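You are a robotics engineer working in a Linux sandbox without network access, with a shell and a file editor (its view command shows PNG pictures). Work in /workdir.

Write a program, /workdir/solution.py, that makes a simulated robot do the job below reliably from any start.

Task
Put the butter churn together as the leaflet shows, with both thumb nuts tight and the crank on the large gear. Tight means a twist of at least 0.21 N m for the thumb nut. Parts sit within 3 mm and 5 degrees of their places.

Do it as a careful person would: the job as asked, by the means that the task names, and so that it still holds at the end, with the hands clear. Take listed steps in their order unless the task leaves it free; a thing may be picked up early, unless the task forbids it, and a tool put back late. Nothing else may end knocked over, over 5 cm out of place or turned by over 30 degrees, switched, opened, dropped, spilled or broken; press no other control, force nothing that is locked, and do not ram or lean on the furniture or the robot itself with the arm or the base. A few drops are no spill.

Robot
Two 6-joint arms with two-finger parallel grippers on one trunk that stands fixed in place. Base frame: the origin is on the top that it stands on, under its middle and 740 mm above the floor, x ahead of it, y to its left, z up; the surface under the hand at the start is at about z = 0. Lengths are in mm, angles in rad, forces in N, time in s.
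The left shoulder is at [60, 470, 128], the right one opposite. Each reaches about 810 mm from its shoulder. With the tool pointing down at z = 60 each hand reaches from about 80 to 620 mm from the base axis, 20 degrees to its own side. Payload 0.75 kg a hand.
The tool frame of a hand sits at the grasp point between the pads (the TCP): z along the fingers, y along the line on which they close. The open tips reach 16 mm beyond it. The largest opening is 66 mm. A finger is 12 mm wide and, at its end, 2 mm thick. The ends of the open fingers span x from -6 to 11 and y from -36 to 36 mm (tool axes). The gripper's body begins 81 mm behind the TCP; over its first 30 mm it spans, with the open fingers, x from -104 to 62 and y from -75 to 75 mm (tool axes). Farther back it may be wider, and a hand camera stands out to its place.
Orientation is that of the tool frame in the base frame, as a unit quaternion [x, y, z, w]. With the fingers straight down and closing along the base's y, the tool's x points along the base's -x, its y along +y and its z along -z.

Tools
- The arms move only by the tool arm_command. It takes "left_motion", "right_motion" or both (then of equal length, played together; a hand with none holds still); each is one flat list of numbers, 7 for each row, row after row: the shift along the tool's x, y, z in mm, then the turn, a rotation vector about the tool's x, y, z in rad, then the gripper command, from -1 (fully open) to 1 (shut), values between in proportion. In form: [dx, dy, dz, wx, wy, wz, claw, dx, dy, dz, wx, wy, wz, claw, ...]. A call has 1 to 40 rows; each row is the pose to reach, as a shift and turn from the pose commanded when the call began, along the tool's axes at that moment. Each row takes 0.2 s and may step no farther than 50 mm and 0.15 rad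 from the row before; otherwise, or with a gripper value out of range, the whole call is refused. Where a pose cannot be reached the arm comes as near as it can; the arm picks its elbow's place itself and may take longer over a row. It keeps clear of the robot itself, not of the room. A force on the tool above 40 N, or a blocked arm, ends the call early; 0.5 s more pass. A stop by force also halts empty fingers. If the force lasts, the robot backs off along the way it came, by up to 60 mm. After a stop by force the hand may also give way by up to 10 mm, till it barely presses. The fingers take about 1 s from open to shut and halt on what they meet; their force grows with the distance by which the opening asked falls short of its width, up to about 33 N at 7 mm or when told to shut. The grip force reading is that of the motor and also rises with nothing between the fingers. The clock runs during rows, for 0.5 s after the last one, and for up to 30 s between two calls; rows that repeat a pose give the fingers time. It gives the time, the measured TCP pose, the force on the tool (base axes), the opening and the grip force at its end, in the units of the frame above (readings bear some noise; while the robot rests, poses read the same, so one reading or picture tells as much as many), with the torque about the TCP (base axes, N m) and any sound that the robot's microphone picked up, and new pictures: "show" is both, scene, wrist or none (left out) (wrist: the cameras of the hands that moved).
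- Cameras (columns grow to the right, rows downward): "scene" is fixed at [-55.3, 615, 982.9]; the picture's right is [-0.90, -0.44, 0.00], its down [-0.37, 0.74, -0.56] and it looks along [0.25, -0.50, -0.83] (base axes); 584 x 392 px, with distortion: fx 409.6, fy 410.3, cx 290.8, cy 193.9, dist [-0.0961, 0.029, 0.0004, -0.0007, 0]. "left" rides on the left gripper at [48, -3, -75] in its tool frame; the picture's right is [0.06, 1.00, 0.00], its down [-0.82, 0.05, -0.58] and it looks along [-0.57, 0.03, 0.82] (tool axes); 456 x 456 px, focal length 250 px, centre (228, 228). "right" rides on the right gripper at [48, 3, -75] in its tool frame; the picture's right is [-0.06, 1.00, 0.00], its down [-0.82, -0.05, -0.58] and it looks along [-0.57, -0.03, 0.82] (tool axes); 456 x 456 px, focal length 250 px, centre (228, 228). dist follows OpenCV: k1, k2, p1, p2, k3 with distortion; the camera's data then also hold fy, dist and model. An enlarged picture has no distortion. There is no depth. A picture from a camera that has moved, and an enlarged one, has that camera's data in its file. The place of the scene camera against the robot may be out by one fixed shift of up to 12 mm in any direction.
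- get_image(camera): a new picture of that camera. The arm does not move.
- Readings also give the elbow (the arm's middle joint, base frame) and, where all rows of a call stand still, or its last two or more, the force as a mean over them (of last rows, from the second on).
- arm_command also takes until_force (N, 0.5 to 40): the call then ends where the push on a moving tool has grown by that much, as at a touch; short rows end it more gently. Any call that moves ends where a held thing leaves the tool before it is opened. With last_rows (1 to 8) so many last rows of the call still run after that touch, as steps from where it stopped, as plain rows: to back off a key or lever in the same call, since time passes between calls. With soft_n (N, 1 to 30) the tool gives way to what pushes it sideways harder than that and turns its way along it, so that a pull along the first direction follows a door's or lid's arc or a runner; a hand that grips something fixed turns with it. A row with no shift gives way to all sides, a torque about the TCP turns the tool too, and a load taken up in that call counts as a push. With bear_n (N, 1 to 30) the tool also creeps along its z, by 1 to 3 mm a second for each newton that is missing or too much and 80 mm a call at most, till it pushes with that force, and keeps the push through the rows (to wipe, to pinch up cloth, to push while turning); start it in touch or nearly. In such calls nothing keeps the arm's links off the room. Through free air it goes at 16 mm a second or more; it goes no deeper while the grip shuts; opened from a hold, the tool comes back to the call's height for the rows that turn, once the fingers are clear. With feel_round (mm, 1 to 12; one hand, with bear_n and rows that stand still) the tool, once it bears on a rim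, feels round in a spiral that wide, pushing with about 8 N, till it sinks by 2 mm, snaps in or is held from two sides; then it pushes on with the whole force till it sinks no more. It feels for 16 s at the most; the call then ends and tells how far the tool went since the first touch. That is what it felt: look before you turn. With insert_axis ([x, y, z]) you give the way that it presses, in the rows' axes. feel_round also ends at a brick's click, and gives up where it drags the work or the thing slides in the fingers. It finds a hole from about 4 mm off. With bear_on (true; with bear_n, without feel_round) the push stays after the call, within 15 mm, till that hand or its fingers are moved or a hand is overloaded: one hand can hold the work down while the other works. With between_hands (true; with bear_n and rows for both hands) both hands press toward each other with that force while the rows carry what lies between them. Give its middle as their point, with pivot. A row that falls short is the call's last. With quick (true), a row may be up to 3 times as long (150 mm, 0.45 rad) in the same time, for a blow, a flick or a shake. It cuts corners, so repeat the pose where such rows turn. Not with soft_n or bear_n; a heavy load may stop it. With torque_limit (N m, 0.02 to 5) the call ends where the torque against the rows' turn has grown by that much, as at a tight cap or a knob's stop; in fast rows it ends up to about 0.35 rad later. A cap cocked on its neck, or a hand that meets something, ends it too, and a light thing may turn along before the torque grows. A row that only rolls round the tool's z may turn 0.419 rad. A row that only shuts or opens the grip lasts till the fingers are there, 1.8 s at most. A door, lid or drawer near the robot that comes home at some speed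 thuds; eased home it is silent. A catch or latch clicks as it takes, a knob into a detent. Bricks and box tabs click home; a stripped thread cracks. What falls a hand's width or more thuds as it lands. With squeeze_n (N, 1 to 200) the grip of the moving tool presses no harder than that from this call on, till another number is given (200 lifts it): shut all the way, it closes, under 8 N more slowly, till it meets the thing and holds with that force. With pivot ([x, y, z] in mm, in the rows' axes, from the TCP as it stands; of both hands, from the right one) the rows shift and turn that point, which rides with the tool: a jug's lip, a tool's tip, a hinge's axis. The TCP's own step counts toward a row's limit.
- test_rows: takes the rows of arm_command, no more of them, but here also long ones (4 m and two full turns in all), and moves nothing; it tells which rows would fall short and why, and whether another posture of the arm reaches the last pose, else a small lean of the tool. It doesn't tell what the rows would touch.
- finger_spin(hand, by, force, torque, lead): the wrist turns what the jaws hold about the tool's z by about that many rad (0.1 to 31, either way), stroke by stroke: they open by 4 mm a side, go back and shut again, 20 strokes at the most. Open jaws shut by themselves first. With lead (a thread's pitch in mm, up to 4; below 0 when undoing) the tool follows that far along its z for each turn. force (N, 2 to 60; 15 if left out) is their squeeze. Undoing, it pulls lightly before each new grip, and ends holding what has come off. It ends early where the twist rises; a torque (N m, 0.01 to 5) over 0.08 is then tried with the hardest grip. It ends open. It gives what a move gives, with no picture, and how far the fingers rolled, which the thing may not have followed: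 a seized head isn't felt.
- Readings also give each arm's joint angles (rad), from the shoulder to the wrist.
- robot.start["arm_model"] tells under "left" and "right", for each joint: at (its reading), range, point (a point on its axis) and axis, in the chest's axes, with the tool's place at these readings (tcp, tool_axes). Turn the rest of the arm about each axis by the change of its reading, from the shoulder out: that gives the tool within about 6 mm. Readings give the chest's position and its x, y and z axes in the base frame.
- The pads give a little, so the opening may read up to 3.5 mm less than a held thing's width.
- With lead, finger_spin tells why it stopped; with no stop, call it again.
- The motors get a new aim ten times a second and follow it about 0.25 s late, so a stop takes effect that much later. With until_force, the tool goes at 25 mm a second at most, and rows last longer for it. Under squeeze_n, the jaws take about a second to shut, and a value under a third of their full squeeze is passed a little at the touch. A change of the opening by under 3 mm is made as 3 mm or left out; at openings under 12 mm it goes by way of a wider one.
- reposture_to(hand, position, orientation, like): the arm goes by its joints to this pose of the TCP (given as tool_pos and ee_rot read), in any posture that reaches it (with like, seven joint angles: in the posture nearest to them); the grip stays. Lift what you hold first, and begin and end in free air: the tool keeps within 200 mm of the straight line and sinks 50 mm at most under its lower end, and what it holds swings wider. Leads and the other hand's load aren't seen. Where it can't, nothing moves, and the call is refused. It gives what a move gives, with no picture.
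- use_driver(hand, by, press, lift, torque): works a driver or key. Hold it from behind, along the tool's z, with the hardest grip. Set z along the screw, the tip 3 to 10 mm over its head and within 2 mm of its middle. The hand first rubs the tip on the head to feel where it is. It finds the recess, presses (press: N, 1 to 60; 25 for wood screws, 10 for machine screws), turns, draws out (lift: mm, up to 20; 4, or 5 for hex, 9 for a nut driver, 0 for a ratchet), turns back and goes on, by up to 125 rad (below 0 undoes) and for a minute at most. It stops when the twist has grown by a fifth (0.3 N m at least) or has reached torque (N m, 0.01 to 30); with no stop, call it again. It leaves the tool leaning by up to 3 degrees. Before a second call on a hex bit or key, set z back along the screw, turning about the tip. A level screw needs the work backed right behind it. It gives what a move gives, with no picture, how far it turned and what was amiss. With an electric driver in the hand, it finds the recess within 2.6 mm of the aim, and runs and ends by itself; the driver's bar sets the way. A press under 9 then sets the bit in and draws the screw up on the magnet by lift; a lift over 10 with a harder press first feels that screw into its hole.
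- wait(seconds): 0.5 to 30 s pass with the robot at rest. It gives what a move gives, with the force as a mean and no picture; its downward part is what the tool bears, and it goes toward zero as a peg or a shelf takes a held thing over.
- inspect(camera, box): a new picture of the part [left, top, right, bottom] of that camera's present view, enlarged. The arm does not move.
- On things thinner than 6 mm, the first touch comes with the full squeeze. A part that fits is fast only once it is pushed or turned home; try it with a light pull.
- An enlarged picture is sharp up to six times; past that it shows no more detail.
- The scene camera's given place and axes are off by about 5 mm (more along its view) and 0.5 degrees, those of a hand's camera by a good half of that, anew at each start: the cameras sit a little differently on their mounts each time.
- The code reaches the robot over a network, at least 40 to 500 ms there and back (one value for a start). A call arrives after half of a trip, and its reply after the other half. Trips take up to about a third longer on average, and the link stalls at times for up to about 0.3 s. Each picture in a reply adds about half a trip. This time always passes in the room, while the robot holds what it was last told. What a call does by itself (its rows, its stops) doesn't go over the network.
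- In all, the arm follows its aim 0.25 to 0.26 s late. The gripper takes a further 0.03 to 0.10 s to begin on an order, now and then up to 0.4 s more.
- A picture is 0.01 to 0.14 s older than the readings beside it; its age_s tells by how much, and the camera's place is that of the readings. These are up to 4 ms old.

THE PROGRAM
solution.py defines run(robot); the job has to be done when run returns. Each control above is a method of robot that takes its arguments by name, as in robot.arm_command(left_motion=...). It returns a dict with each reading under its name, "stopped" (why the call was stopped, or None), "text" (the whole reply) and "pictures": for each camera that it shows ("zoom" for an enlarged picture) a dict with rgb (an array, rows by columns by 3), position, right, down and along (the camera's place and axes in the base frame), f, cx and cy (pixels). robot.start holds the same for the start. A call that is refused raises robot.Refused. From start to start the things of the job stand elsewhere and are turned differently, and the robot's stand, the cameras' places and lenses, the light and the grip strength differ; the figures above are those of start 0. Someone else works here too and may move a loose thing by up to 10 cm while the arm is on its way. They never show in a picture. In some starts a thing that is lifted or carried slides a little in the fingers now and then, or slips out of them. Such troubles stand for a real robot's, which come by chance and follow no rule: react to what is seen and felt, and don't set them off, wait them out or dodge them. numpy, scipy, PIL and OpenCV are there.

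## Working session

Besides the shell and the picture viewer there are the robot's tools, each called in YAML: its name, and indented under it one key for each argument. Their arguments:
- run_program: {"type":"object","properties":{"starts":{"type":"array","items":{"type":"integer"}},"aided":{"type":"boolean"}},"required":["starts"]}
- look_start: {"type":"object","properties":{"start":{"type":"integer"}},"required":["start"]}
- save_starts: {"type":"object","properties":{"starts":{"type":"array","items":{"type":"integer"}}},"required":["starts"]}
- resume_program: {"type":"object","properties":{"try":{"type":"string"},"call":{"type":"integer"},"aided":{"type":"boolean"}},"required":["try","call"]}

Start 0 reads:
clock: 0.0
left_tool_pos: [337.7, 99.3, 221.6]
left_ee_rot: [0.002, 1.0, 0.008, -0.006]
left_force: [0.0, 0.4, -0.2]
left_torque: [0.01, -0.04, 0.01]
left_grip_width: 66.1
left_grip_force: 0.1
left_joint angles: [0.929, 0.393, 0.0, 1.049, 0.002, 1.721, 0.922]
left_elbow: [162.0, 334.0, 382.2]
right_tool_pos: [281.7, -214.0, 324.8]
right_ee_rot: [-0.002, 1.0, -0.005, -0.004]
right_force: [-0.3, -0.6, 0.4]
right_torque: [-0.01, -0.01, 0.02]
right_grip_width: 66.1
right_grip_force: 0.1
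right_joint angles: [0.857, -0.009, 0.0, 1.255, 0.0, 1.909, 0.853]
right_elbow: [97.3, -427.2, 429.1]
chest position: [0.1, 0.0, 128.0]
chest axes: [[1.0, 0.0004, 0.0], [-0.0004, 1.0, 0.0], [0.0, 0.0, 1.0]]
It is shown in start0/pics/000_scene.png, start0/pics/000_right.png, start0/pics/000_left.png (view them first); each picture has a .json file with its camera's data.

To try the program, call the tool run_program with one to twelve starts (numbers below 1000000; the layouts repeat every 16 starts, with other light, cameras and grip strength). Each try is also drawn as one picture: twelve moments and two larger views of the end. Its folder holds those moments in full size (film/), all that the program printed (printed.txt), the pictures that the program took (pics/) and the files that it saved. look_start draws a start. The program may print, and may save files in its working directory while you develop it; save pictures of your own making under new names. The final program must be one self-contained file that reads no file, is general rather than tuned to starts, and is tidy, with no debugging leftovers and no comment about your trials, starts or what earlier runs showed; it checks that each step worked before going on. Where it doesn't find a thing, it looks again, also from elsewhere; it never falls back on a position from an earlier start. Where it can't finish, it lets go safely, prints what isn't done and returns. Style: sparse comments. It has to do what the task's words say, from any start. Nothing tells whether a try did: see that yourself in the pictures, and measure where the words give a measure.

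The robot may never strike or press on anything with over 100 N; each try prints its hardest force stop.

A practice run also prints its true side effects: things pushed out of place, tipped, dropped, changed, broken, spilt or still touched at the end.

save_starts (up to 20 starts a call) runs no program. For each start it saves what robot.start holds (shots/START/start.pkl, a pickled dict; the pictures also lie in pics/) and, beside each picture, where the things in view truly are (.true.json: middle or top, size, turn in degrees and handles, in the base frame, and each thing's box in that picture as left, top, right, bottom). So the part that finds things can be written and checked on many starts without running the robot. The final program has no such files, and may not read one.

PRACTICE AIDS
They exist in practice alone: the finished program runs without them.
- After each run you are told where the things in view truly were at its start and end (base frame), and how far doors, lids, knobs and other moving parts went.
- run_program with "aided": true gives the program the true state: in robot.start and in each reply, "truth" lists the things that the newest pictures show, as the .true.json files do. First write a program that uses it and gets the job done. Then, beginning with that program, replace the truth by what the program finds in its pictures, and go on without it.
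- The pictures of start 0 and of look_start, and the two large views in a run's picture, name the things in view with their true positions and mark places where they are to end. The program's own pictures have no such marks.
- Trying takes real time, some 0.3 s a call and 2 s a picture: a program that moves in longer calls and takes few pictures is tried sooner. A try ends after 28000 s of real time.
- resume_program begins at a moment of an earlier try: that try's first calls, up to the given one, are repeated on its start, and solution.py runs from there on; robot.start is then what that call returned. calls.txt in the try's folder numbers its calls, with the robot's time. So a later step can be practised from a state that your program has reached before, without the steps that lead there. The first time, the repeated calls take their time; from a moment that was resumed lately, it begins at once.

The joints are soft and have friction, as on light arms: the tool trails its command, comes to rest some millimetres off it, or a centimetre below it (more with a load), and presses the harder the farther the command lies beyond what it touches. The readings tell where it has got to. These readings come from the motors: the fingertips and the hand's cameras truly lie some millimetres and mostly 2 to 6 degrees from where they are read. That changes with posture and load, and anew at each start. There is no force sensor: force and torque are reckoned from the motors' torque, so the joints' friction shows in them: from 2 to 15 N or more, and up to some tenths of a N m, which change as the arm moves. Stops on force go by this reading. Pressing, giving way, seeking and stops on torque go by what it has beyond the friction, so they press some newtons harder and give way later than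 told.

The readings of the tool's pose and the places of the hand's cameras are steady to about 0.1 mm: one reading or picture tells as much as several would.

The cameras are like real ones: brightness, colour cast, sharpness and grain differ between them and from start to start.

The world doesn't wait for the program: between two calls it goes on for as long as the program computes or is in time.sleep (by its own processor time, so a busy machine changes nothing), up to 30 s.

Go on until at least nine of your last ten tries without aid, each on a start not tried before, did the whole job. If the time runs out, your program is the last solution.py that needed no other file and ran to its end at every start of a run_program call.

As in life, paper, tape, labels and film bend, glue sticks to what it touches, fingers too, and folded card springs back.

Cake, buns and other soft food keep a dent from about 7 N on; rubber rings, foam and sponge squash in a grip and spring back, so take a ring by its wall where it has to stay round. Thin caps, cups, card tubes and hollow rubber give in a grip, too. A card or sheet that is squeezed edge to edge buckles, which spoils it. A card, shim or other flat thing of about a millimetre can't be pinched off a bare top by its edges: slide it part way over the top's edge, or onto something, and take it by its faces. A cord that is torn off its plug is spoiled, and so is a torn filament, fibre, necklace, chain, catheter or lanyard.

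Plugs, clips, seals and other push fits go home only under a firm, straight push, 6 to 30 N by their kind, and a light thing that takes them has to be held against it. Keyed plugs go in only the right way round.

```bash
cd /workdir; ls -laR . | head -50; cat start0/pics/*.json; nproc; free -g; python3 -V; pip list 2>/dev/null
```

```text
.:
total 16
drwxr-xr-x  4 agent agent 4096 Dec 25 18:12 .
drwxr-xr-x 22 root  root  4096 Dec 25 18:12 ..
drwxr-xr-x  2 agent agent 4096 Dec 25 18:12 pics
drwxr-xr-x  3 agent agent 4096 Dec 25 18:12 start0

./pics:
total 8
drwxr-xr-x 2 agent agent 4096 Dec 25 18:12 .
drwxr-xr-x 4 agent agent 4096 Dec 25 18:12 ..

./start0:
total 12
drwxr-xr-x 3 agent agent 4096 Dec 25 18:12 .
drwxr-xr-x 4 agent agent 4096 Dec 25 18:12 ..
drwxr-xr-x 2 agent agent 4096 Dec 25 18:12 pics

./start0/pics:
total 940
drwxr-xr-x 2 agent agent   4096 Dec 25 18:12 .
drwxr-xr-x 3 agent agent   4096 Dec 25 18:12 ..
-rw-r--r-- 1 agent agent    193 Jan  1  1970 000_left.json
-rw-r--r-- 1 agent agent 303918 Jan  1  1970 000_left.png
-rw-r--r-- 1 agent agent    198 Jan  1  1970 000_right.json
-rw-r--r-- 1 agent agent 319598 Jan  1  1970 000_right.png
-rw-r--r-- 1 agent agent    272 Jan  1  1970 000_scene.json
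-rw-r--r-- 1 agent agent 310546 Jan  1  1970 000_scene.png
{"position": [291.7, 95.2, 297.7], "right": [-0.0543, 0.9984, 0.0158], "down": [0.8232, 0.0359, 0.5668], "along": [0.5652, 0.0437, -0.8238], "f": 250.0, "cx": 228.0, "cy": 228.0, "age_s": 0.03}{"position": [234.3, -209.6, 400.3], "right": [0.0568, 0.9984, -0.0104], "down": [0.8212, -0.0408, 0.5691], "along": [0.5678, -0.0409, -0.8222], "f": 250.0, "cx": 228.0, "cy": 228.0, "age_s": 0.017}{"position": [-55.3, 615.0, 982.9], "right": [-0.896, -0.4441, 0.0], "down": [-0.3674, 0.7414, -0.5616], "along": [0.2494, -0.5032, -0.8274], "f": 409.6, "cx": 290.8, "cy": 193.9, "fy": 410.3, "dist": [-0.0961, 0.029, 0.0004, -0.0007, 0], "model": "radial", "age_s": 0.04}2
               total        used        free      shared  buff/cache   available
Mem:               3           0           3           0           0           3
Swap:              0           0           0
Python 3.13.15
```

View /workdir/start0/pics/000_scene.png

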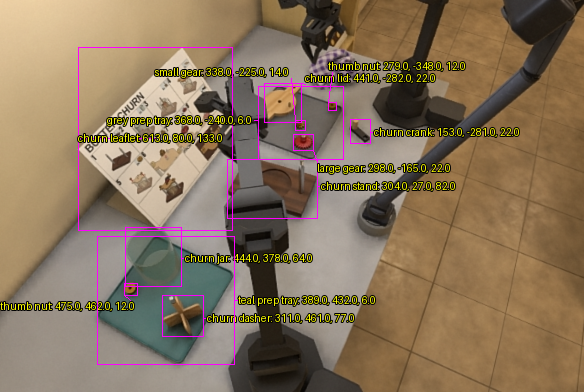

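View /workdir/start0/pics/000_left.png

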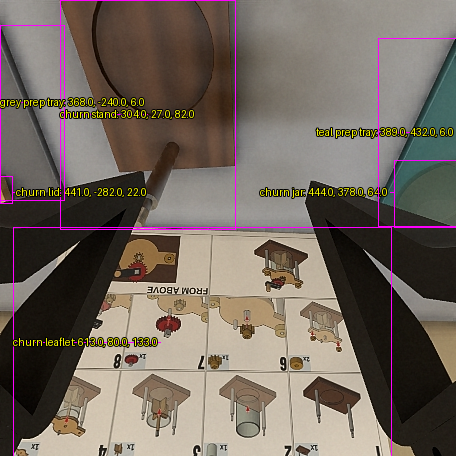

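View /workdir/start0/pics/000_right.png

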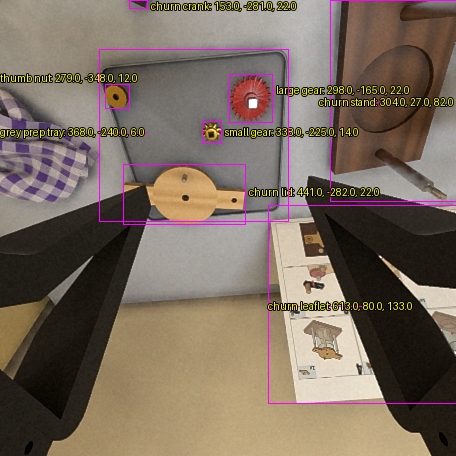

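save_starts:
  starts: [0,1,2,3,4,5,6,7,8,9,10,11,12,13,14,15]

```text
shots/0: start.pkl, pics/000_scene.true.json, pics/000_right.true.json, pics/000_left.true.json
shots/1: start.pkl, pics/000_scene.true.json, pics/000_right.true.json, pics/000_left.true.json
shots/2: start.pkl, pics/000_scene.true.json, pics/000_right.true.json, pics/000_left.true.json
shots/3: start.pkl, pics/000_scene.true.json, pics/000_right.true.json, pics/000_left.true.json
shots/4: start.pkl, pics/000_scene.true.json, pics/000_right.true.json, pics/000_left.true.json
shots/5: start.pkl, pics/000_scene.true.json, pics/000_right.true.json, pics/000_left.true.json
shots/6: start.pkl, pics/000_scene.true.json, pics/000_right.true.json, pics/000_left.true.json
shots/7: start.pkl, pics/000_scene.true.json, pics/000_right.true.json, pics/000_left.true.json
shots/8: start.pkl, pics/000_scene.true.json, pics/000_right.true.json, pics/000_left.true.json
shots/9: start.pkl, pics/000_scene.true.json, pics/000_right.true.json, pics/000_left.true.json
shots/10: start.pkl, pics/000_scene.true.json, pics/000_right.true.json, pics/000_left.true.json
shots/11: start.pkl, pics/000_scene.true.json, pics/000_right.true.json, pics/000_left.true.json
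shots/12: start.pkl, pics/000_scene.true.json, pics/000_right.true.json, pics/000_left.true.json
shots/13: start.pkl, pics/000_scene.true.json, pics/000_right.true.json, pics/000_left.true.json
shots/14: start.pkl, pics/000_scene.true.json, pics/000_right.true.json, pics/000_left.true.json
shots/15: start.pkl, pics/000_scene.true.json, pics/000_right.true.json, pics/000_left.true.json
```

```bash
cd /workdir; ls -R shots | head -30; cat shots/0/pics/*scene.true.json; python3 -c "
import pickle
d=pickle.load(open('shots/0/start.pkl','rb'))
for k,v in d.items():
    if k!='pictures': print(k,':',v)
print({k:list(v) for k,v in d['pictures'].items()})
import numpy, scipy, cv2, PIL; print(numpy.__version__, scipy.__version__, cv2.__version__)
"; which gcc g++ cc
```

```text
shots:
0
1
10
11
12
13
14
15
2
3
4
5
6
7
8
9

shots/0:
pics
start.pkl

shots/0/pics:
000_left.json
000_left.png
000_left.true.json
000_right.json
000_right.png
000_right.true.json
000_scene.json
{"time_s": 0.0, "things": [{"name": "churn stand", "centre": [304.0, 27.0, 82.0], "size": [220.0, 136.0, 164.0], "yaw": 6.0, "tilt": 0, "foot_top_z": [0.0, 164.0], "box": [227, 159, 317, 218]}, {"name": "churn jar", "centre": [444.0, 378.0, 64.0], "size": [104.0, 104.0, 120.0], "yaw": -89.0, "tilt": 0, "foot_top_z": [4.0, 124.0], "box": [125, 227, 181, 286]}, {"name": "churn dasher", "centre": [311.0, 461.0, 77.0], "size": [87.0, 87.0, 145.0], "yaw": 52.0, "tilt": 0, "foot_top_z": [4.0, 149.0], "box": [162, 295, 203, 336]}, {"name": "churn lid", "centre": [441.0, -282.0, 22.0], "size": [204.0, 112.0, 35.0], "yaw": 81.0, "tilt": 1, "foot_top_z": [3.0, 41.0], "box": [264, 83, 301, 122]}, {"name": "small gear", "centre": [338.0, -225.0, 14.0], "size": [29.0, 30.0, 19.0], "yaw": -90.0, "tilt": 0, "foot_top_z": [4.0,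 23.0], "box": [295, 120, 305, 130]}, {"name": "large gear", "centre": [298.0, -165.0, 22.0], "size": [59.0, 60.0, 36.0], "yaw": -90.0, "tilt": 0, "foot_top_z": [4.0, 40.0], "box": [293, 134, 313, 150]}, {"name": "churn crank", "centre": [153.0, -281.0, 22.0], "size": [73.0, 22.0, 44.0], "yaw": -26.0, "tilt": 0, "foot_top_z": [0.0, 44.0], "box": [350, 119, 370, 143]}, {"name": "thumb nut", "centre": [475.0, 462.0, 12.0], "size": [28.0, 28.0, 15.0], "yaw": -84.0, "tilt": 0, "foot_top_z": [4.0, 19.0], "box": [124, 283, 137, 295]}, {"name": "thumb nut", "centre": [279.0, -348.0, 12.0], "size": [28.0, 28.0, 15.0], "yaw": -24.0, "tilt": 0, "foot_top_z": [4.0, 19.0], "box": [328, 102, 336, 110]}, {"name": "churn leaflet", "centre": [613.0, 80.0, 133.0], "size": [420.0, 193.0, 265.0], "yaw": -90.0, "tilt": 0, "foot_top_z": [0.0, 265.0], "box": [78, 47, 232, 230]}, {"name": "grey prep tray", "centre": [368.0, -240.0, 6.0], "size": [250.0, 250.0, 11.0], "yaw": -90.0, "tilt": 0, "foot_top_z": [0.0, 11.0], "box": [258, 86, 343, 159]}, {"name": "teal prep tray", "centre": [389.0, 432.0, 6.0], "size": [250.0, 250.0, 11.0], "yaw": -89.0, "tilt": 0, "foot_top_z": [0.0, 11.0], "box": [97, 236, 234, 364]}]}stopped : None
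text : clock: 0.0
left_tool_pos: [337.7, 99.3, 221.6]
left_ee_rot: [0.002, 1.0, 0.008, -0.006]
left_force: [0.0, 0.4, -0.2]
left_torque: [0.01, -0.04, 0.01]
left_grip_width: 66.1
left_grip_force: 0.1
left_joint angles: [0.929, 0.393, 0.0, 1.049, 0.002, 1.721, 0.922]
left_elbow: [162.0, 334.0, 382.2]
right_tool_pos: [281.7, -214.0, 324.8]
right_ee_rot: [-0.002, 1.0, -0.005, -0.004]
right_force: [-0.3, -0.6, 0.4]
right_torque: [-0.01, -0.01, 0.02]
right_grip_width: 66.1
right_grip_force: 0.1
right_joint angles: [0.857, -0.009, 0.0, 1.255, 0.0, 1.909, 0.853]
right_elbow: [97.3, -427.2, 429.1]
chest position: [0.1, 0.0, 128.0]
chest axes: [[1.0, 0.0004, 0.0], [-0.0004, 1.0, 0.0], [0.0, 0.0, 1.0]]
clock : 0.0
left_tool_pos : [337.7, 99.3, 221.6]
left_ee_rot : [0.002, 1.0, 0.008, -0.006]
left_force : [0.0, 0.4, -0.2]
left_torque : [0.01, -0.04, 0.01]
left_grip_width : 66.1
left_grip_force : 0.1
left_joint angles : [0.929, 0.393, 0.0, 1.049, 0.002, 1.721, 0.922]
left_elbow : [162.0, 334.0, 382.2]
right_tool_pos : [281.7, -214.0, 324.8]
right_ee_rot : [-0.002, 1.0, -0.005, -0.004]
right_force : [-0.3, -0.6, 0.4]
right_torque : [-0.01, -0.01, 0.02]
right_grip_width : 66.1
right_grip_force : 0.1
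right_joint angles : [0.857, -0.009, 0.0, 1.255, 0.0, 1.909, 0.853]
right_elbow : [97.3, -427.2, 429.1]
chest position : [0.1, 0.0, 128.0]
chest axes : [[1.0, 0.0004, 0.0], [-0.0004, 1.0, 0.0], [0.0, 0.0, 1.0]]
arm_model : {'left': {'at': [0.92764, 0.3927, 0.0, 1.04807, 0.00087, 1.7202, 0.92223], 'range': [[-3.05433, 3.05433], [-1.81514, 1.22173], [0.0, 0.0], [0.03491, 3.10669], [-3.05433, 3.05433], [-1.8326, 2.19911], [-3.05433, 3.05433]], 'point': [[60.0, 470.0, -48.0], [60.0, 470.0, 0.0], [60.0, 470.0, 0.0], [161.8, 334.1, 254.4], [280.8, 175.4, 280.3], [340.2, 96.1, 293.3], [338.9, 97.6, 188.6]], 'axis': [[0.0, 0.0, -1.0], [0.8002, 0.5997, 0.0], [0.0, 0.0, 0.0], [0.8002, 0.5997, 0.0], [-0.5946, 0.7935, -0.1297], [0.8003, 0.5996, -0.0009], [0.0123, -0.015, 0.9998]], 'slides': [False, False, False, False, False, False, False], 'tcp': [337.9, 99.1, 93.6], 'tool_axes': [[-0.9999, 0.0047, 0.0116], [0.0049, 0.9999, 0.0149], [-0.0115, 0.015, -0.9998]]}, 'right': {'at': [0.85765, -0.00855, 0.0, 1.25437, 0.0, 1.90956, 0.85364], 'range': [[-3.05433, 3.05433], [-1.81514, 1.22173], [0.0, 0.0], [0.03491, 3.10669], [-3.05433, 3.05433], [-1.8326, 2.19911], [-3.05433, 3.05433]], 'point': [[60.0, -470.0, -48.0], [60.0, -470.0, 0.0], [60.0, -470.0, 0.0], [97.3, -426.9, 300.5], [221.3, -283.6, 364.4], [283.3, -211.9, 396.3], [282.3, -213.0, 291.6]], 'axis': [[0.0, 0.0, 1.0], [-0.7563, 0.6542, 0.0], [0.0, 0.0, 0.0], [-0.7563, 0.6542, 0.0], [0.62, 0.7167, 0.3193], [-0.7563, 0.6542, 0.0001], [-0.0091, -0.0104, -0.9999]], 'slides': [False, False, False, False, False, False, False], 'tcp': [281.5, -214.0, 196.6], 'tool_axes': [[-1.0, -0.0032, 0.0083], [-0.0033, 0.9999, -0.0104], [-0.0083, -0.0104, -0.9999]]}}
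{'scene': ['position', 'right', 'down', 'along', 'f', 'cx', 'cy', 'fy', 'dist', 'model', 'age_s', 'rgb'], 'right': ['position', 'right', 'down', 'along', 'f', 'cx', 'cy', 'age_s', 'rgb'], 'left': ['position', 'right', 'down', 'along', 'f', 'cx', 'cy', 'age_s', 'rgb']}
2.3.5 1.16.1 4.12.0which: no gcc in (/usr/local/sbin:/usr/local/bin:/usr/sbin:/usr/bin:/sbin:/bin)
which: no g++ in (/usr/local/sbin:/usr/local/bin:/usr/sbin:/usr/bin:/sbin:/bin)
which: no cc in (/usr/local/sbin:/usr/local/bin:/usr/sbin:/usr/bin:/sbin:/bin)
```

```bash
cd /workdir; mkdir -p tmp; python3 -c "
import json
for s in range(16):
    t=json.load(open(f'shots/{s}/pics/000_scene.true.json'))['things']
    print(s,' | '.join(f\"{x['name'].replace('churn ','').replace(' prep tray','')} {int(x['centre'][0])},{int(x['centre'][1])},{int(x['yaw'])}\" for x in t))
from PIL import Image
W=Image.new('RGB',(584*3,392*3))
for i in range(9):
    W.paste(Image.open(f'shots/{i+1}/pics/000_scene.png'),((i%3)*584,(i//3)*392))
W.save('tmp/m.png')
"
```

```text
0 stand 304,27,6 | jar 444,378,-89 | dasher 311,461,52 | lid 441,-282,81 | small gear 338,-225,-90 | large gear 298,-165,-90 | crank 153,-281,-26 | thumb nut 475,462,-84 | thumb nut 279,-348,-24 | leaflet 613,80,-90 | grey 368,-240,-90 | teal 389,432,-89Traceback (most recent call last):
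  File "<string>", line 5, in <module>
    print(s,' | '.join(f"{x['name'].replace('churn ','').replace(' prep tray','')} {int(x['centre'][0])},{int(x['centre'][1])},{int(x['yaw'])}" for x in t))
            ~~~~~~~~~~^^^^^^^^^^^^^^^^^^^^^^^^^^^^^^^^^^^^^^^^^^^^^^^^^^^^^^^^^^^^^^^^^^^^^^^^^^^^^^^^^^^^^^^^^^^^^^^^^^^^^^^^^^^^^^^^^^^^^^^^^^^^^^^^^^^^^
  File "<string>", line 5, in <genexpr>
    print(s,' | '.join(f"{x['name'].replace('churn ','').replace(' prep tray','')} {int(x['centre'][0])},{int(x['centre'][1])},{int(x['yaw'])}" for x in t))
                                                                                                                                    ~^^^^^^^
KeyError: 'yaw'
```

View /workdir/tmp/m.png

```text
The path /workdir/tmp/m.png does not exist. Please provide a valid path.
```

```bash
cd /workdir; mkdir -p tmp; python3 -c "
import json
for s in range(16):
    t=json.load(open(f'shots/{s}/pics/000_scene.true.json'))['things']
    print(s,' | '.join(f\"{x['name'].replace('churn ','').replace(' prep tray','')} {int(x['centre'][0])},{int(x['centre'][1])},{x.get('yaw')}\" for x in t))
from PIL import Image
W=Image.new('RGB',(584*3,392*3))
for i in range(9):
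    W.paste(Image.open(f'shots/{i+1}/pics/000_scene.png'),((i%3)*584,(i//3)*392))
W.save('tmp/m.png')
"
```

```text
0 stand 304,27,6.0 | jar 444,378,-89.0 | dasher 311,461,52.0 | lid 441,-282,81.0 | small gear 338,-225,-90.0 | large gear 298,-165,-90.0 | crank 153,-281,-26.0 | thumb nut 475,462,-84.0 | thumb nut 279,-348,-24.0 | leaflet 613,80,-90.0 | grey 368,-240,-90.0 | teal 389,432,-89.0
1 stand 262,250,104.0 | jar 347,545,178.0 | dasher 221,639,-75.0 | lid 382,-124,-91.0 | small gear 290,-108,-91.0 | large gear 274,-30,89.0 | crank 124,-154,165.0 | thumb nut 247,501,-59.0 | thumb nut 294,-188,89.0 | napkin 276,-384,None | leaflet 563,230,-90.0 | grey 320,-123,-91.0 | teal 290,595,-75.0
2 stand 319,0,30.0 | jar 382,262,-106.0 | dasher 296,413,55.0 | lid 430,-290,-90.0 | small gear 338,-275,-90.0 | large gear 283,-201,-26.0 | crank 164,-254,84.0 | thumb nut 470,382,5.0 | thumb nut 335,-397,103.0 | grey 368,-290,-90.0 | teal 344,330,-106.0
3 stand 299,58,95.0 | jar 305,278,-149.0 | dasher 236,405,-86.0 | lid 380,-290,-90.0 | small gear 288,-300,-13.0 | large gear 248,-215,-90.0 | crank 134,-249,136.0 | thumb nut 379,412,-132.0 | thumb nut 293,-355,90.0 | leaflet 559,22,-90.0 | grey 318,-290,-90.0 | teal 295,348,-86.0 | napkin 276,-584,None
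4 stand 348,-51,172.0 | jar 389,273,-77.0 | dasher 302,406,-164.0 | lid 428,-329,-92.0 | small gear 336,-310,-92.0 | large gear 299,-249,-92.0 | crank 152,-343,56.0 | thumb nut 404,409,8.0 | thumb nut 329,-371,-169.0 | teal 371,342,-85.0 | grey 366,-327,-92.0 | napkin 326,-634,None
5 stand 311,-128,-25.0 | jar 449,234,-87.0 | dasher 361,367,127.0 | lid 435,-382,-91.0 | small gear 343,-364,-91.0 | large gear 305,-304,-91.0 | thumb nut 359,260,61.0 | thumb nut 346,-445,89.0 | teal 392,287,-87.0 | grey 373,-380,-91.0 | napkin 326,-684,None
6 stand 283,36,136.0 | jar 356,330,-96.0 | dasher 236,457,-8.0 | lid 380,-256,-88.0 | small gear 292,-260,13.0 | large gear 261,-171,-115.0 | crank 235,-312,-88.0 | thumb nut 403,439,169.0 | thumb nut 282,-338,-179.0 | leaflet 563,30,-90.0 | napkin 276,-584,None | grey 318,-259,-88.0 | teal 307,390,-96.0
7 stand 293,128,177.0 | jar 239,362,170.0 | dasher 370,382,-45.0 | lid 382,-249,-92.0 | small gear 290,-231,-92.0 | large gear 285,-158,174.0 | crank 218,-200,-104.0 | thumb nut 292,-311,88.0 | leaflet 563,80,-90.0 | grey 320,-247,-92.0 | teal 310,423,-97.0
8 stand 408,-63,-76.0 | jar 406,306,-65.0 | dasher 249,379,-85.0 | lid 430,-340,-90.0 | small gear 334,-398,14.0 | large gear 298,-265,-90.0 | crank 277,-402,81.0 | thumb nut 307,277,42.0 | thumb nut 343,-448,106.0 | teal 333,333,-65.0 | grey 368,-340,-90.0 | napkin 326,-634,None
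9 stand 358,29,40.0 | jar 427,288,-91.0 | dasher 407,419,-148.0 | lid 430,-340,-90.0 | small gear 338,-325,-90.0 | large gear 278,-257,103.0 | crank 196,-346,-73.0 | thumb nut 342,319,-111.0 | thumb nut 338,-390,-174.0 | grey 368,-340,-90.0 | leaflet 613,-20,-90.0 | teal 373,344,-91.0 | napkin 326,-634,None
10 stand 416,-23,97.0 | jar 423,295,-90.0 | dasher 292,358,-19.0 | lid 432,-292,-89.0 | small gear 339,-278,-89.0 | large gear 298,-219,-89.0 | crank 185,-251,100.0 | thumb nut 473,403,160.0 | thumb nut 345,-358,91.0 | grey 370,-293,-89.0 | teal 368,350,-90.0 | napkin 326,-584,None
11 stand 415,-13,87.0 | jar 407,275,-77.0 | dasher 256,375,-179.0 | lid 432,-349,-92.0 | small gear 337,-344,125.0 | large gear 302,-270,-92.0 | crank 106,-318,127.0 | thumb nut 393,357,-145.0 | thumb nut 343,-412,88.0 | grey 370,-347,-92.0 | teal 341,316,-77.0 | napkin 326,-634,None | leaflet 614,29,-89.0
12 stand 344,41,-53.0 | jar 426,279,-86.0 | dasher 295,329,-30.0 | lid 427,-305,-94.0 | small gear 337,-313,-92.0 | large gear 303,-239,-124.0 | crank 195,-327,-25.0 | thumb nut 336,-363,86.0 | grey 366,-300,-94.0 | leaflet 613,30,-90.0 | teal 367,329,-86.0 | napkin 326,-584,None
13 stand 296,-18,-146.0 | jar 247,202,77.0 | dasher 302,348,-57.0 | lid 374,-319,-88.0 | small gear 282,-307,-88.0 | large gear 240,-248,-88.0 | crank 229,-374,-88.0 | thumb nut 401,263,70.0 | thumb nut 287,-406,-143.0 | grey 312,-321,-88.0 | leaflet 563,-44,-93.0 | teal 307,266,-89.0 | napkin 276,-634,None
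14 stand 340,73,-145.0 | jar 384,331,-100.0 | dasher 390,458,178.0 | lid 430,-240,-90.0 | small gear 338,-225,-90.0 | large gear 298,-165,-90.0 | crank 167,-242,-48.0 | thumb nut 290,367,-19.0 | thumb nut 337,-288,9.0 | grey 368,-240,-90.0 | leaflet 603,141,-90.0 | teal 340,394,-100.0 | napkin 326,-534,None
15 stand 333,-42,-3.0 | jar 395,276,-100.0 | dasher 289,366,-29.0 | lid 430,-340,-90.0 | small gear 338,-325,-90.0 | large gear 298,-265,-90.0 | crank 166,-324,-83.0 | thumb nut 394,382,-170.0 | thumb nut 343,-405,90.0 | teal 351,340,-100.0 | grey 368,-340,-90.0
```

View /workdir/tmp/m.png

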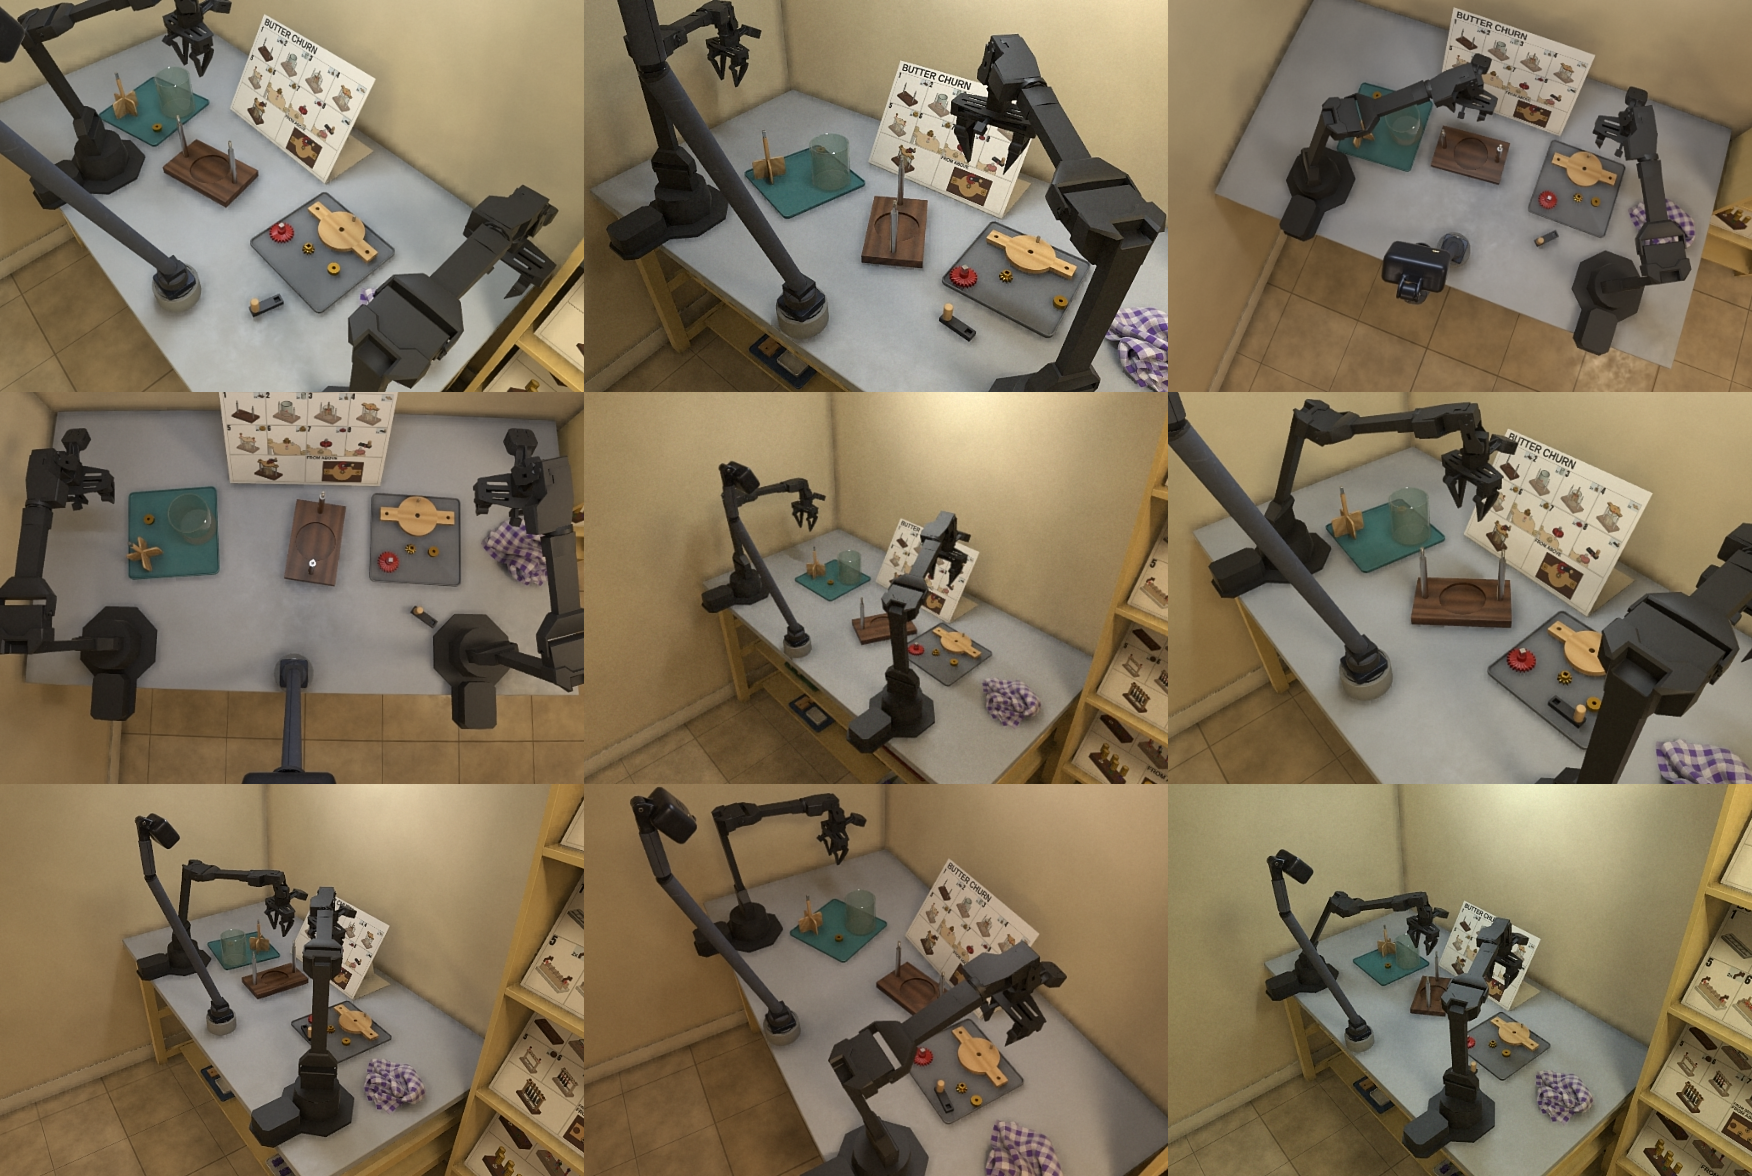

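```bash
cd /workdir; cat > solution.py <<'E'
import numpy as np
from PIL import Image
def run(robot):
    print(robot.start.keys())
    def z(cam, box, name):
        r = robot.inspect(camera=cam, box=box)
        p = r['pictures']['zoom']
        print(name, {k:v for k,v in p.items() if k!='rgb'}, p['rgb'].shape)
        print(r['text'])
        Image.fromarray(p['rgb']).save(name+'.png')
    z('scene',[225,10,385,190],'leaf')
    z('scene',[225,30,315,130],'leaf1')
    z('scene',[285,60,385,150],'leaf2')
    z('scene',[240,100,350,190],'leaf3')
    z('scene',[150,105,270,215],'stand')
    z('scene',[240,190,400,325],'grey')
    z('scene',[95,55,215,150],'teal')
E
```

```text
(no output)
```

run_program:
  starts: [1]
  aided: true

```text
start 1: the program ran to its end; ended at 3 s after 7 calls; force stops 0; side effects: none; picture: runs/002_start1/film.png
truly, at the start (base frame, mm): churn stand middle [262.0, 250.0, 82.0], turned 104.0 degrees; churn jar middle [347.0, 545.0, 64.0], turned 178.0 degrees; churn dasher middle [221.0, 639.0, 77.0], turned -75.0 degrees; churn lid middle [382.0, -124.0, 22.0], turned -91.0 degrees; small gear middle [290.0, -108.0, 14.0], turned -91.0 degrees; large gear middle [274.0, -30.0, 22.0], turned 89.0 degrees; churn crank middle [124.0, -154.0, 22.0], turned 165.0 degrees; thumb nut middle [247.0, 501.0, 12.0], turned -59.0 degrees; thumb nut middle [294.0, -188.0, 12.0], turned 89.0 degrees; napkin middle [276.0, -384.0, 18.0], its own corners [[254.0, -385.0, 1.0], [208.0, -457.0, 1.0], [303.0, -386.0, 1.0], [311.0, -260.0, 3.0]], 23% lying open; churn leaflet middle [563.0, 230.0, 133.0], turned -90.0 degrees; grey prep tray middle [320.0, -123.0, 6.0], turned -91.0 degrees; teal prep tray middle [290.0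, 595.0, 6.0], turned -75.0 degrees
truly, at the end (base frame, mm): churn stand middle [262.0, 250.0, 82.0], turned 104.0 degrees; churn jar middle [347.0, 545.0, 64.0], turned 178.0 degrees; churn dasher middle [221.0, 639.0, 77.0], turned -75.0 degrees; churn lid middle [382.0, -124.0, 22.0], turned -91.0 degrees; small gear middle [290.0, -108.0, 14.0], turned -91.0 degrees; large gear middle [274.0, -30.0, 22.0], turned 89.0 degrees; churn crank middle [124.0, -154.0, 22.0], turned 165.0 degrees; thumb nut middle [247.0, 501.0, 12.0], turned -59.0 degrees; thumb nut middle [294.0, -188.0, 12.0], turned 89.0 degrees; napkin middle [276.0, -384.0, 18.0], its own corners [[254.0, -385.0, 1.0], [208.0, -457.0, 1.0], [303.0, -386.0, 1.0], [311.0, -260.0, 3.0]], 23% lying open; churn leaflet middle [563.0, 230.0, 133.0], turned -90.0 degrees; grey prep tray middle [320.0, -123.0, 6.0], turned -91.0 degrees; teal prep tray middle [290.0, 595.0, 6.0], turned -75.0 degrees
dict_keys(['stopped', 'text', 'clock', 'left_tool_pos', 'left_ee_rot', 'left_force', 'left_torque', 'left_grip_width', 'left_grip_force', 'left_joint angles', 'left_elbow', 'right_tool_pos', 'right_ee_rot', 'right_force', 'right_torque', 'right_grip_width', 'right_grip_force', 'right_joint angles', 'right_elbow', 'chest position', 'chest axes', 'truth', 'pictures', 'arm_model'])
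leaf {'position': array([-165.7, -568.6,  936.4]), 'right': array([ 0.7531, -0.6579,  0.    ]), 'down': array([-0.4889, -0.5596, -0.6691]), 'along': array([ 0.4402,  0.5039, -0.7431]), 'f': 1027.7, 'cx': 260.7, 'cy': 399.8, 'age_s': 0.102} (391, 584, 3)
2.14 times; it has an f, cx and cy of its own
leaf1 {'position': array([-165.7, -568.6,  936.4]), 'right': array([ 0.7531, -0.6579,  0.    ]), 'down': array([-0.4889, -0.5596, -0.6691]), 'along': array([ 0.4402,  0.5039, -0.7431]), 'f': 1847.1, 'cx': 372.7, 'cy': 637.2, 'age_s': 0.104} (391, 584, 3)
3.84 times; it has an f, cx and cy of its own
leaf2 {'position': array([-165.7, -568.6,  936.4]), 'right': array([ 0.7531, -0.6579,  0.    ]), 'down': array([-0.4889, -0.5596, -0.6691]), 'along': array([ 0.4402,  0.5039, -0.7431]), 'f': 2057.2, 'cx': 100.2, 'cy': 579.1, 'age_s': 0.119} (391, 584, 3)
4.28 times; it has an f, cx and cy of its own
leaf3 {'position': array([-165.7, -568.6,  936.4]), 'right': array([ 0.7531, -0.6579,  0.    ]), 'down': array([-0.4889, -0.5596, -0.6691]), 'along': array([ 0.4402,  0.5039, -0.7431]), 'f': 2082.5, 'cx': 273.5, 'cy': 408.4, 'age_s': 0.121} (391, 584, 3)
4.33 times; it has an f, cx and cy of its own
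stand {'position': array([-165.7, -568.6,  936.4]), 'right': array([ 0.7531, -0.6579,  0.    ]), 'down': array([-0.4889, -0.5596, -0.6691]), 'along': array([ 0.4402,  0.5039, -0.7431]), 'f': 1693.8, 'cx': 579.5, 'cy': 316.5, 'age_s': 0.113} (391, 584, 3)
3.53 times; it has an f, cx and cy of its own
grey {'position': array([-165.7, -568.6,  936.4]), 'right': array([ 0.7531, -0.6579,  0.    ]), 'down': array([-0.4889, -0.5596, -0.6691]), 'along': array([ 0.4402,  0.5039, -0.7431]), 'f': 1379.2, 'cx': 206.5, 'cy': 11.1, 'age_s': 0.112} (391, 584, 3)
2.87 times; it has an f, cx and cy of its own
teal {'position': array([-165.7, -568.6,  936.4]), 'right': array([ 0.7531, -0.6579,  0.    ]), 'down': array([-0.4889, -0.5596, -0.6691]), 'along': array([ 0.4402,  0.5039, -0.7431]), 'f': 1921.0, 'cx': 844.1, 'cy': 567.3, 'age_s': 0.114} (391, 584, 3)
4.00 times; it has an f, cx and cy of its own
```

```bash
cd /workdir; ls -R runs | head -40; cat runs/002_start1/calls.txt; cat > tmp/mont.py <<'E'
import sys
from PIL import Image
def mont(files, cols, out, scale=1.0):
    ims=[Image.open(f).convert('RGB') if isinstance(f,str) else Image.fromarray(f) for f in files]
    if scale!=1: ims=[i.resize((int(i.width*scale),int(i.height*scale)),Image.LANCZOS) for i in ims]
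    w=max(i.width for i in ims);h=max(i.height for i in ims)
    rows=(len(ims)+cols-1)//cols
    W=Image.new('RGB',(w*cols,h*rows))
    for k,i in enumerate(ims): W.paste(i,((k%cols)*w,(k//cols)*h))
    W.save(out)
if __name__=='__main__':
    mont(sys.argv[3:],int(sys.argv[1]),'/workdir/tmp/m.png',float(sys.argv[2]))
E
cd runs/002_start1; python3 ../../tmp/mont.py 3 1 $(find . -name 'leaf[123].png' | sort) $(find . -name stand.png -o -name grey.png -o -name teal.png)
```

```text
runs:
002_start1

runs/002_start1:
calls.txt
film
film.png
grey.png
leaf.png
leaf1.png
leaf2.png
leaf3.png
pics
printed.txt
solution.py
stand.png
teal.png

runs/002_start1/film:
00_0s.png
01_0s.png
02_0s.png
03_0s.png
04_0s.png
05_0s.png
06_3s.png
07_3s.png
08_3s.png
09_3s.png
10_3s.png
11_3s.png

runs/002_start1/pics:
000_left.json
000_left.png
000_right.json
000_right.png
000_scene.json
000_scene.png
001_zoom.json
1 0.1 s inspect
2 0.7 s inspect
3 1.1 s inspect
4 1.6 s inspect
5 2.1 s inspect
6 2.6 s inspect
7 3.1 s inspect
```

View /workdir/tmp/m.png

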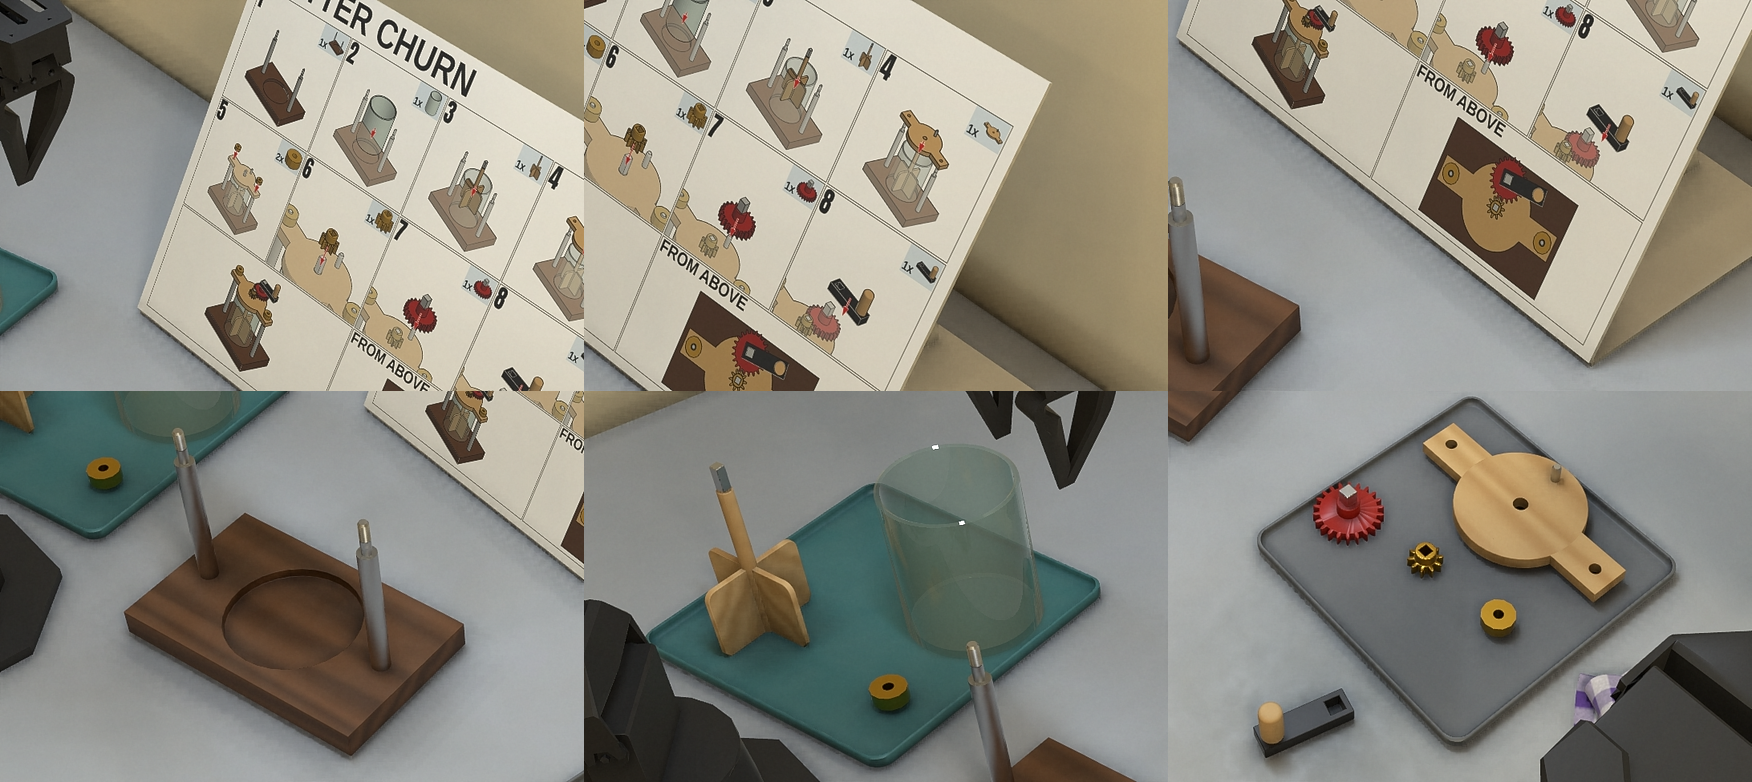

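```bash
cd /workdir; python3 -c "
import json,collections,pickle
d=collections.defaultdict(collections.Counter)
for s in range(16):
  for c in ['scene','left','right']:
    for x in json.load(open(f'shots/{s}/pics/000_{c}.true.json'))['things']:
        if 'size' in x and x['name']!='napkin': d[x['name']][str(x['size'])+str(x['foot_top_z'])+str(x.get('tilt'))+str([k for k in x if k not in ('name','centre','size','yaw','tilt','foot_top_z','box')])]+=1
for k,v in d.items(): print(k,dict(v))
for s in range(16):
    p=pickle.load(open(f'shots/{s}/start.pkl','rb'))
    sc=p['pictures']['scene']
    print(s,p['left_tool_pos'],p['right_tool_pos'],p['chest position'],p['chest axes'][0],sc['position'],sc['f'],sc['rgb'].shape,p['pictures']['left']['f'],p['pictures']['left']['rgb'].shape, p['pictures']['left'].get('dist'),p['arm_model']['left']['point'][1])
"
```

```text
churn stand {'[220.0, 136.0, 164.0][0.0, 164.0]0[]': 48}
churn jar {'[104.0, 104.0, 120.0][4.0, 124.0]0[]': 48}
churn dasher {'[87.0, 87.0, 145.0][4.0, 149.0]0[]': 48}
churn lid {'[204.0, 112.0, 35.0][3.0, 41.0]1[]': 3, '[204.0, 112.0, 35.0][4.0, 39.0]0[]': 45}
small gear {'[29.0, 30.0, 19.0][4.0, 23.0]0[]': 48}
large gear {'[59.0, 60.0, 36.0][4.0, 40.0]0[]': 48}
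churn crank {'[73.0, 22.0, 44.0][0.0, 44.0]0[]': 33, '[73.0, 22.0, 44.0][4.0, 48.0]0[]': 12}
thumb nut {'[28.0, 28.0, 15.0][4.0, 19.0]0[]': 90}
churn leaflet {'[420.0, 193.0, 265.0][0.0, 265.0]0[]': 30}
grey prep tray {'[250.0, 250.0, 11.0][0.0, 11.0]0[]': 48}
teal prep tray {'[250.0, 250.0, 11.0][0.0, 11.0]0[]': 48}
0 [337.7, 99.3, 221.6] [281.7, -214.0, 324.8] [0.1, 0.0, 128.0] [1.0, 0.0004, 0.0] [-55.3 615.  982.9] 409.6 (392, 584, 3) 250.0 (456, 456, 3) None [60.0, 470.0, 0.0]
1 [292.2, 300.1, 311.1] [395.3, -469.4, 203.3] [0.1, -0.0, 127.9] [1.0, 0.0, 0.0] [-165.7 -568.6  936.4] 480.4 (392, 584, 3) 250.0 (456, 456, 3) None [60.0, 470.0, 0.0]
2 [382.1, 635.9, 208.6] [283.8, -211.0, 311.3] [0.1, 0.1, 128.0] [1.0, 0.0004, 0.0] [-400.7 -477.5  765. ] 480.4 (392, 584, 3) 250.0 (456, 456, 3) None [60.0, 470.0, 0.0]
3 [341.7, 85.2, 222.1] [365.4, -306.7, 277.1] [-0.0, -0.1, 128.1] [1.0, 0.0004, 0.0] [-152.2  -82.7 1451.7] 480.4 (392, 584, 3) 250.0 (456, 456, 3) None [60.0, 470.0, 0.0]
4 [395.3, 471.1, 203.3] [340.1, -400.8, 331.9] [0.1, 0.1, 127.8] [1.0, 0.0, 0.0] [  42.3   -5.3 1160.7] 434.7 (392, 584, 3) 250.0 (456, 456, 3) None [60.0, 470.0, 0.0]
5 [395.0, 470.3, 202.6] [321.3, -377.9, 341.9] [0.1, 0.2, 128.1] [1.0, 0.0, 0.0] [ -707.1 -1177.5  1134.7] 480.4 (392, 584, 3) 250.0 (456, 456, 3) None [60.0, 470.0, 0.0]
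6 [343.1, 81.8, 222.6] [395.7, -469.7, 216.6] [-0.1, -0.0, 128.0] [1.0, 0.0, 0.0] [-250.5 -563.5  776.5] 480.4 (392, 584, 3) 250.0 (456, 456, 3) None [60.0, 470.0, 0.0]
7 [323.4, 140.1, 223.1] [323.0, -142.8, 259.1] [0.0, -0.1, 128.0] [1.0, 0.0004, 0.0] [ -502.1 -1210.5  1026. ] 480.4 (392, 584, 3) 250.0 (456, 456, 3) None [60.0, 470.0, 0.0]
8 [395.2, 469.9, 203.2] [331.7, -465.0, 328.6] [-0.1, -0.1, 128.1] [1.0, 0.0004, 0.0] [-168.1 -867.1 1069.4] 480.4 (392, 584, 3) 250.0 (456, 456, 3) None [60.0, 470.0, 0.0]
9 [345.9, 66.0, 221.3] [352.8, -323.5, 279.1] [0.2, 0.1, 128.0] [1.0, 0.0004, 0.0] [ -567.5 -1162.2  1175.6] 480.4 (392, 584, 3) 250.0 (456, 456, 3) None [60.0, 470.0, 0.0]
10 [382.6, 635.9, 212.8] [318.8, -270.4, 282.2] [-0.0, -0.1, 128.1] [1.0, 0.0004, 0.0] [  31.    58.5 1203.4] 427.9 (392, 584, 3) 250.0 (456, 456, 3) None [60.0, 470.0, 0.0]
11 [396.3, 469.5, 248.2] [324.4, -262.9, 253.5] [-0.0, -0.0, 128.0] [1.0, 0.0, 0.0] [ -333.7 -1022.4  1518.8] 480.4 (392, 584, 3) 250.0 (456, 456, 3) None [60.0, 470.0, 0.0]
12 [348.6, 49.2, 221.7] [329.6, -256.6, 224.1] [0.0, -0.1, 127.9] [1.0, 0.0, 0.0] [ -80.7 -118.1 1070.6] 380.4 (392, 584, 3) 250.0 (456, 456, 3) None [60.0, 470.0, 0.0]
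13 [288.8, -4.8, 221.5] [342.3, -403.9, 290.0] [0.0, 0.0, 128.0] [1.0, 0.0, 0.0] [-161.   614.3 1230.7] 480.4 (392, 584, 3) 250.0 (456, 456, 3) None [60.0, 470.0, 0.0]
14 [329.5, 125.6, 221.9] [320.1, -147.7, 222.8] [0.0, 0.2, 128.1] [1.0, 0.0004, 0.0] [-364.1 -627.2  483.4] 480.4 (392, 584, 3) 250.0 (456, 456, 3) None [60.0, 470.0, 0.0]
15 [401.4, 592.5, 211.6] [303.0, -288.6, 348.0] [0.1, -0.1, 128.0] [1.0, 0.0004, 0.0] [-112.6  -79.3 1163.5] 412.2 (392, 584, 3) 250.0 (456, 456, 3) None [60.0, 470.0, 0.0]
```

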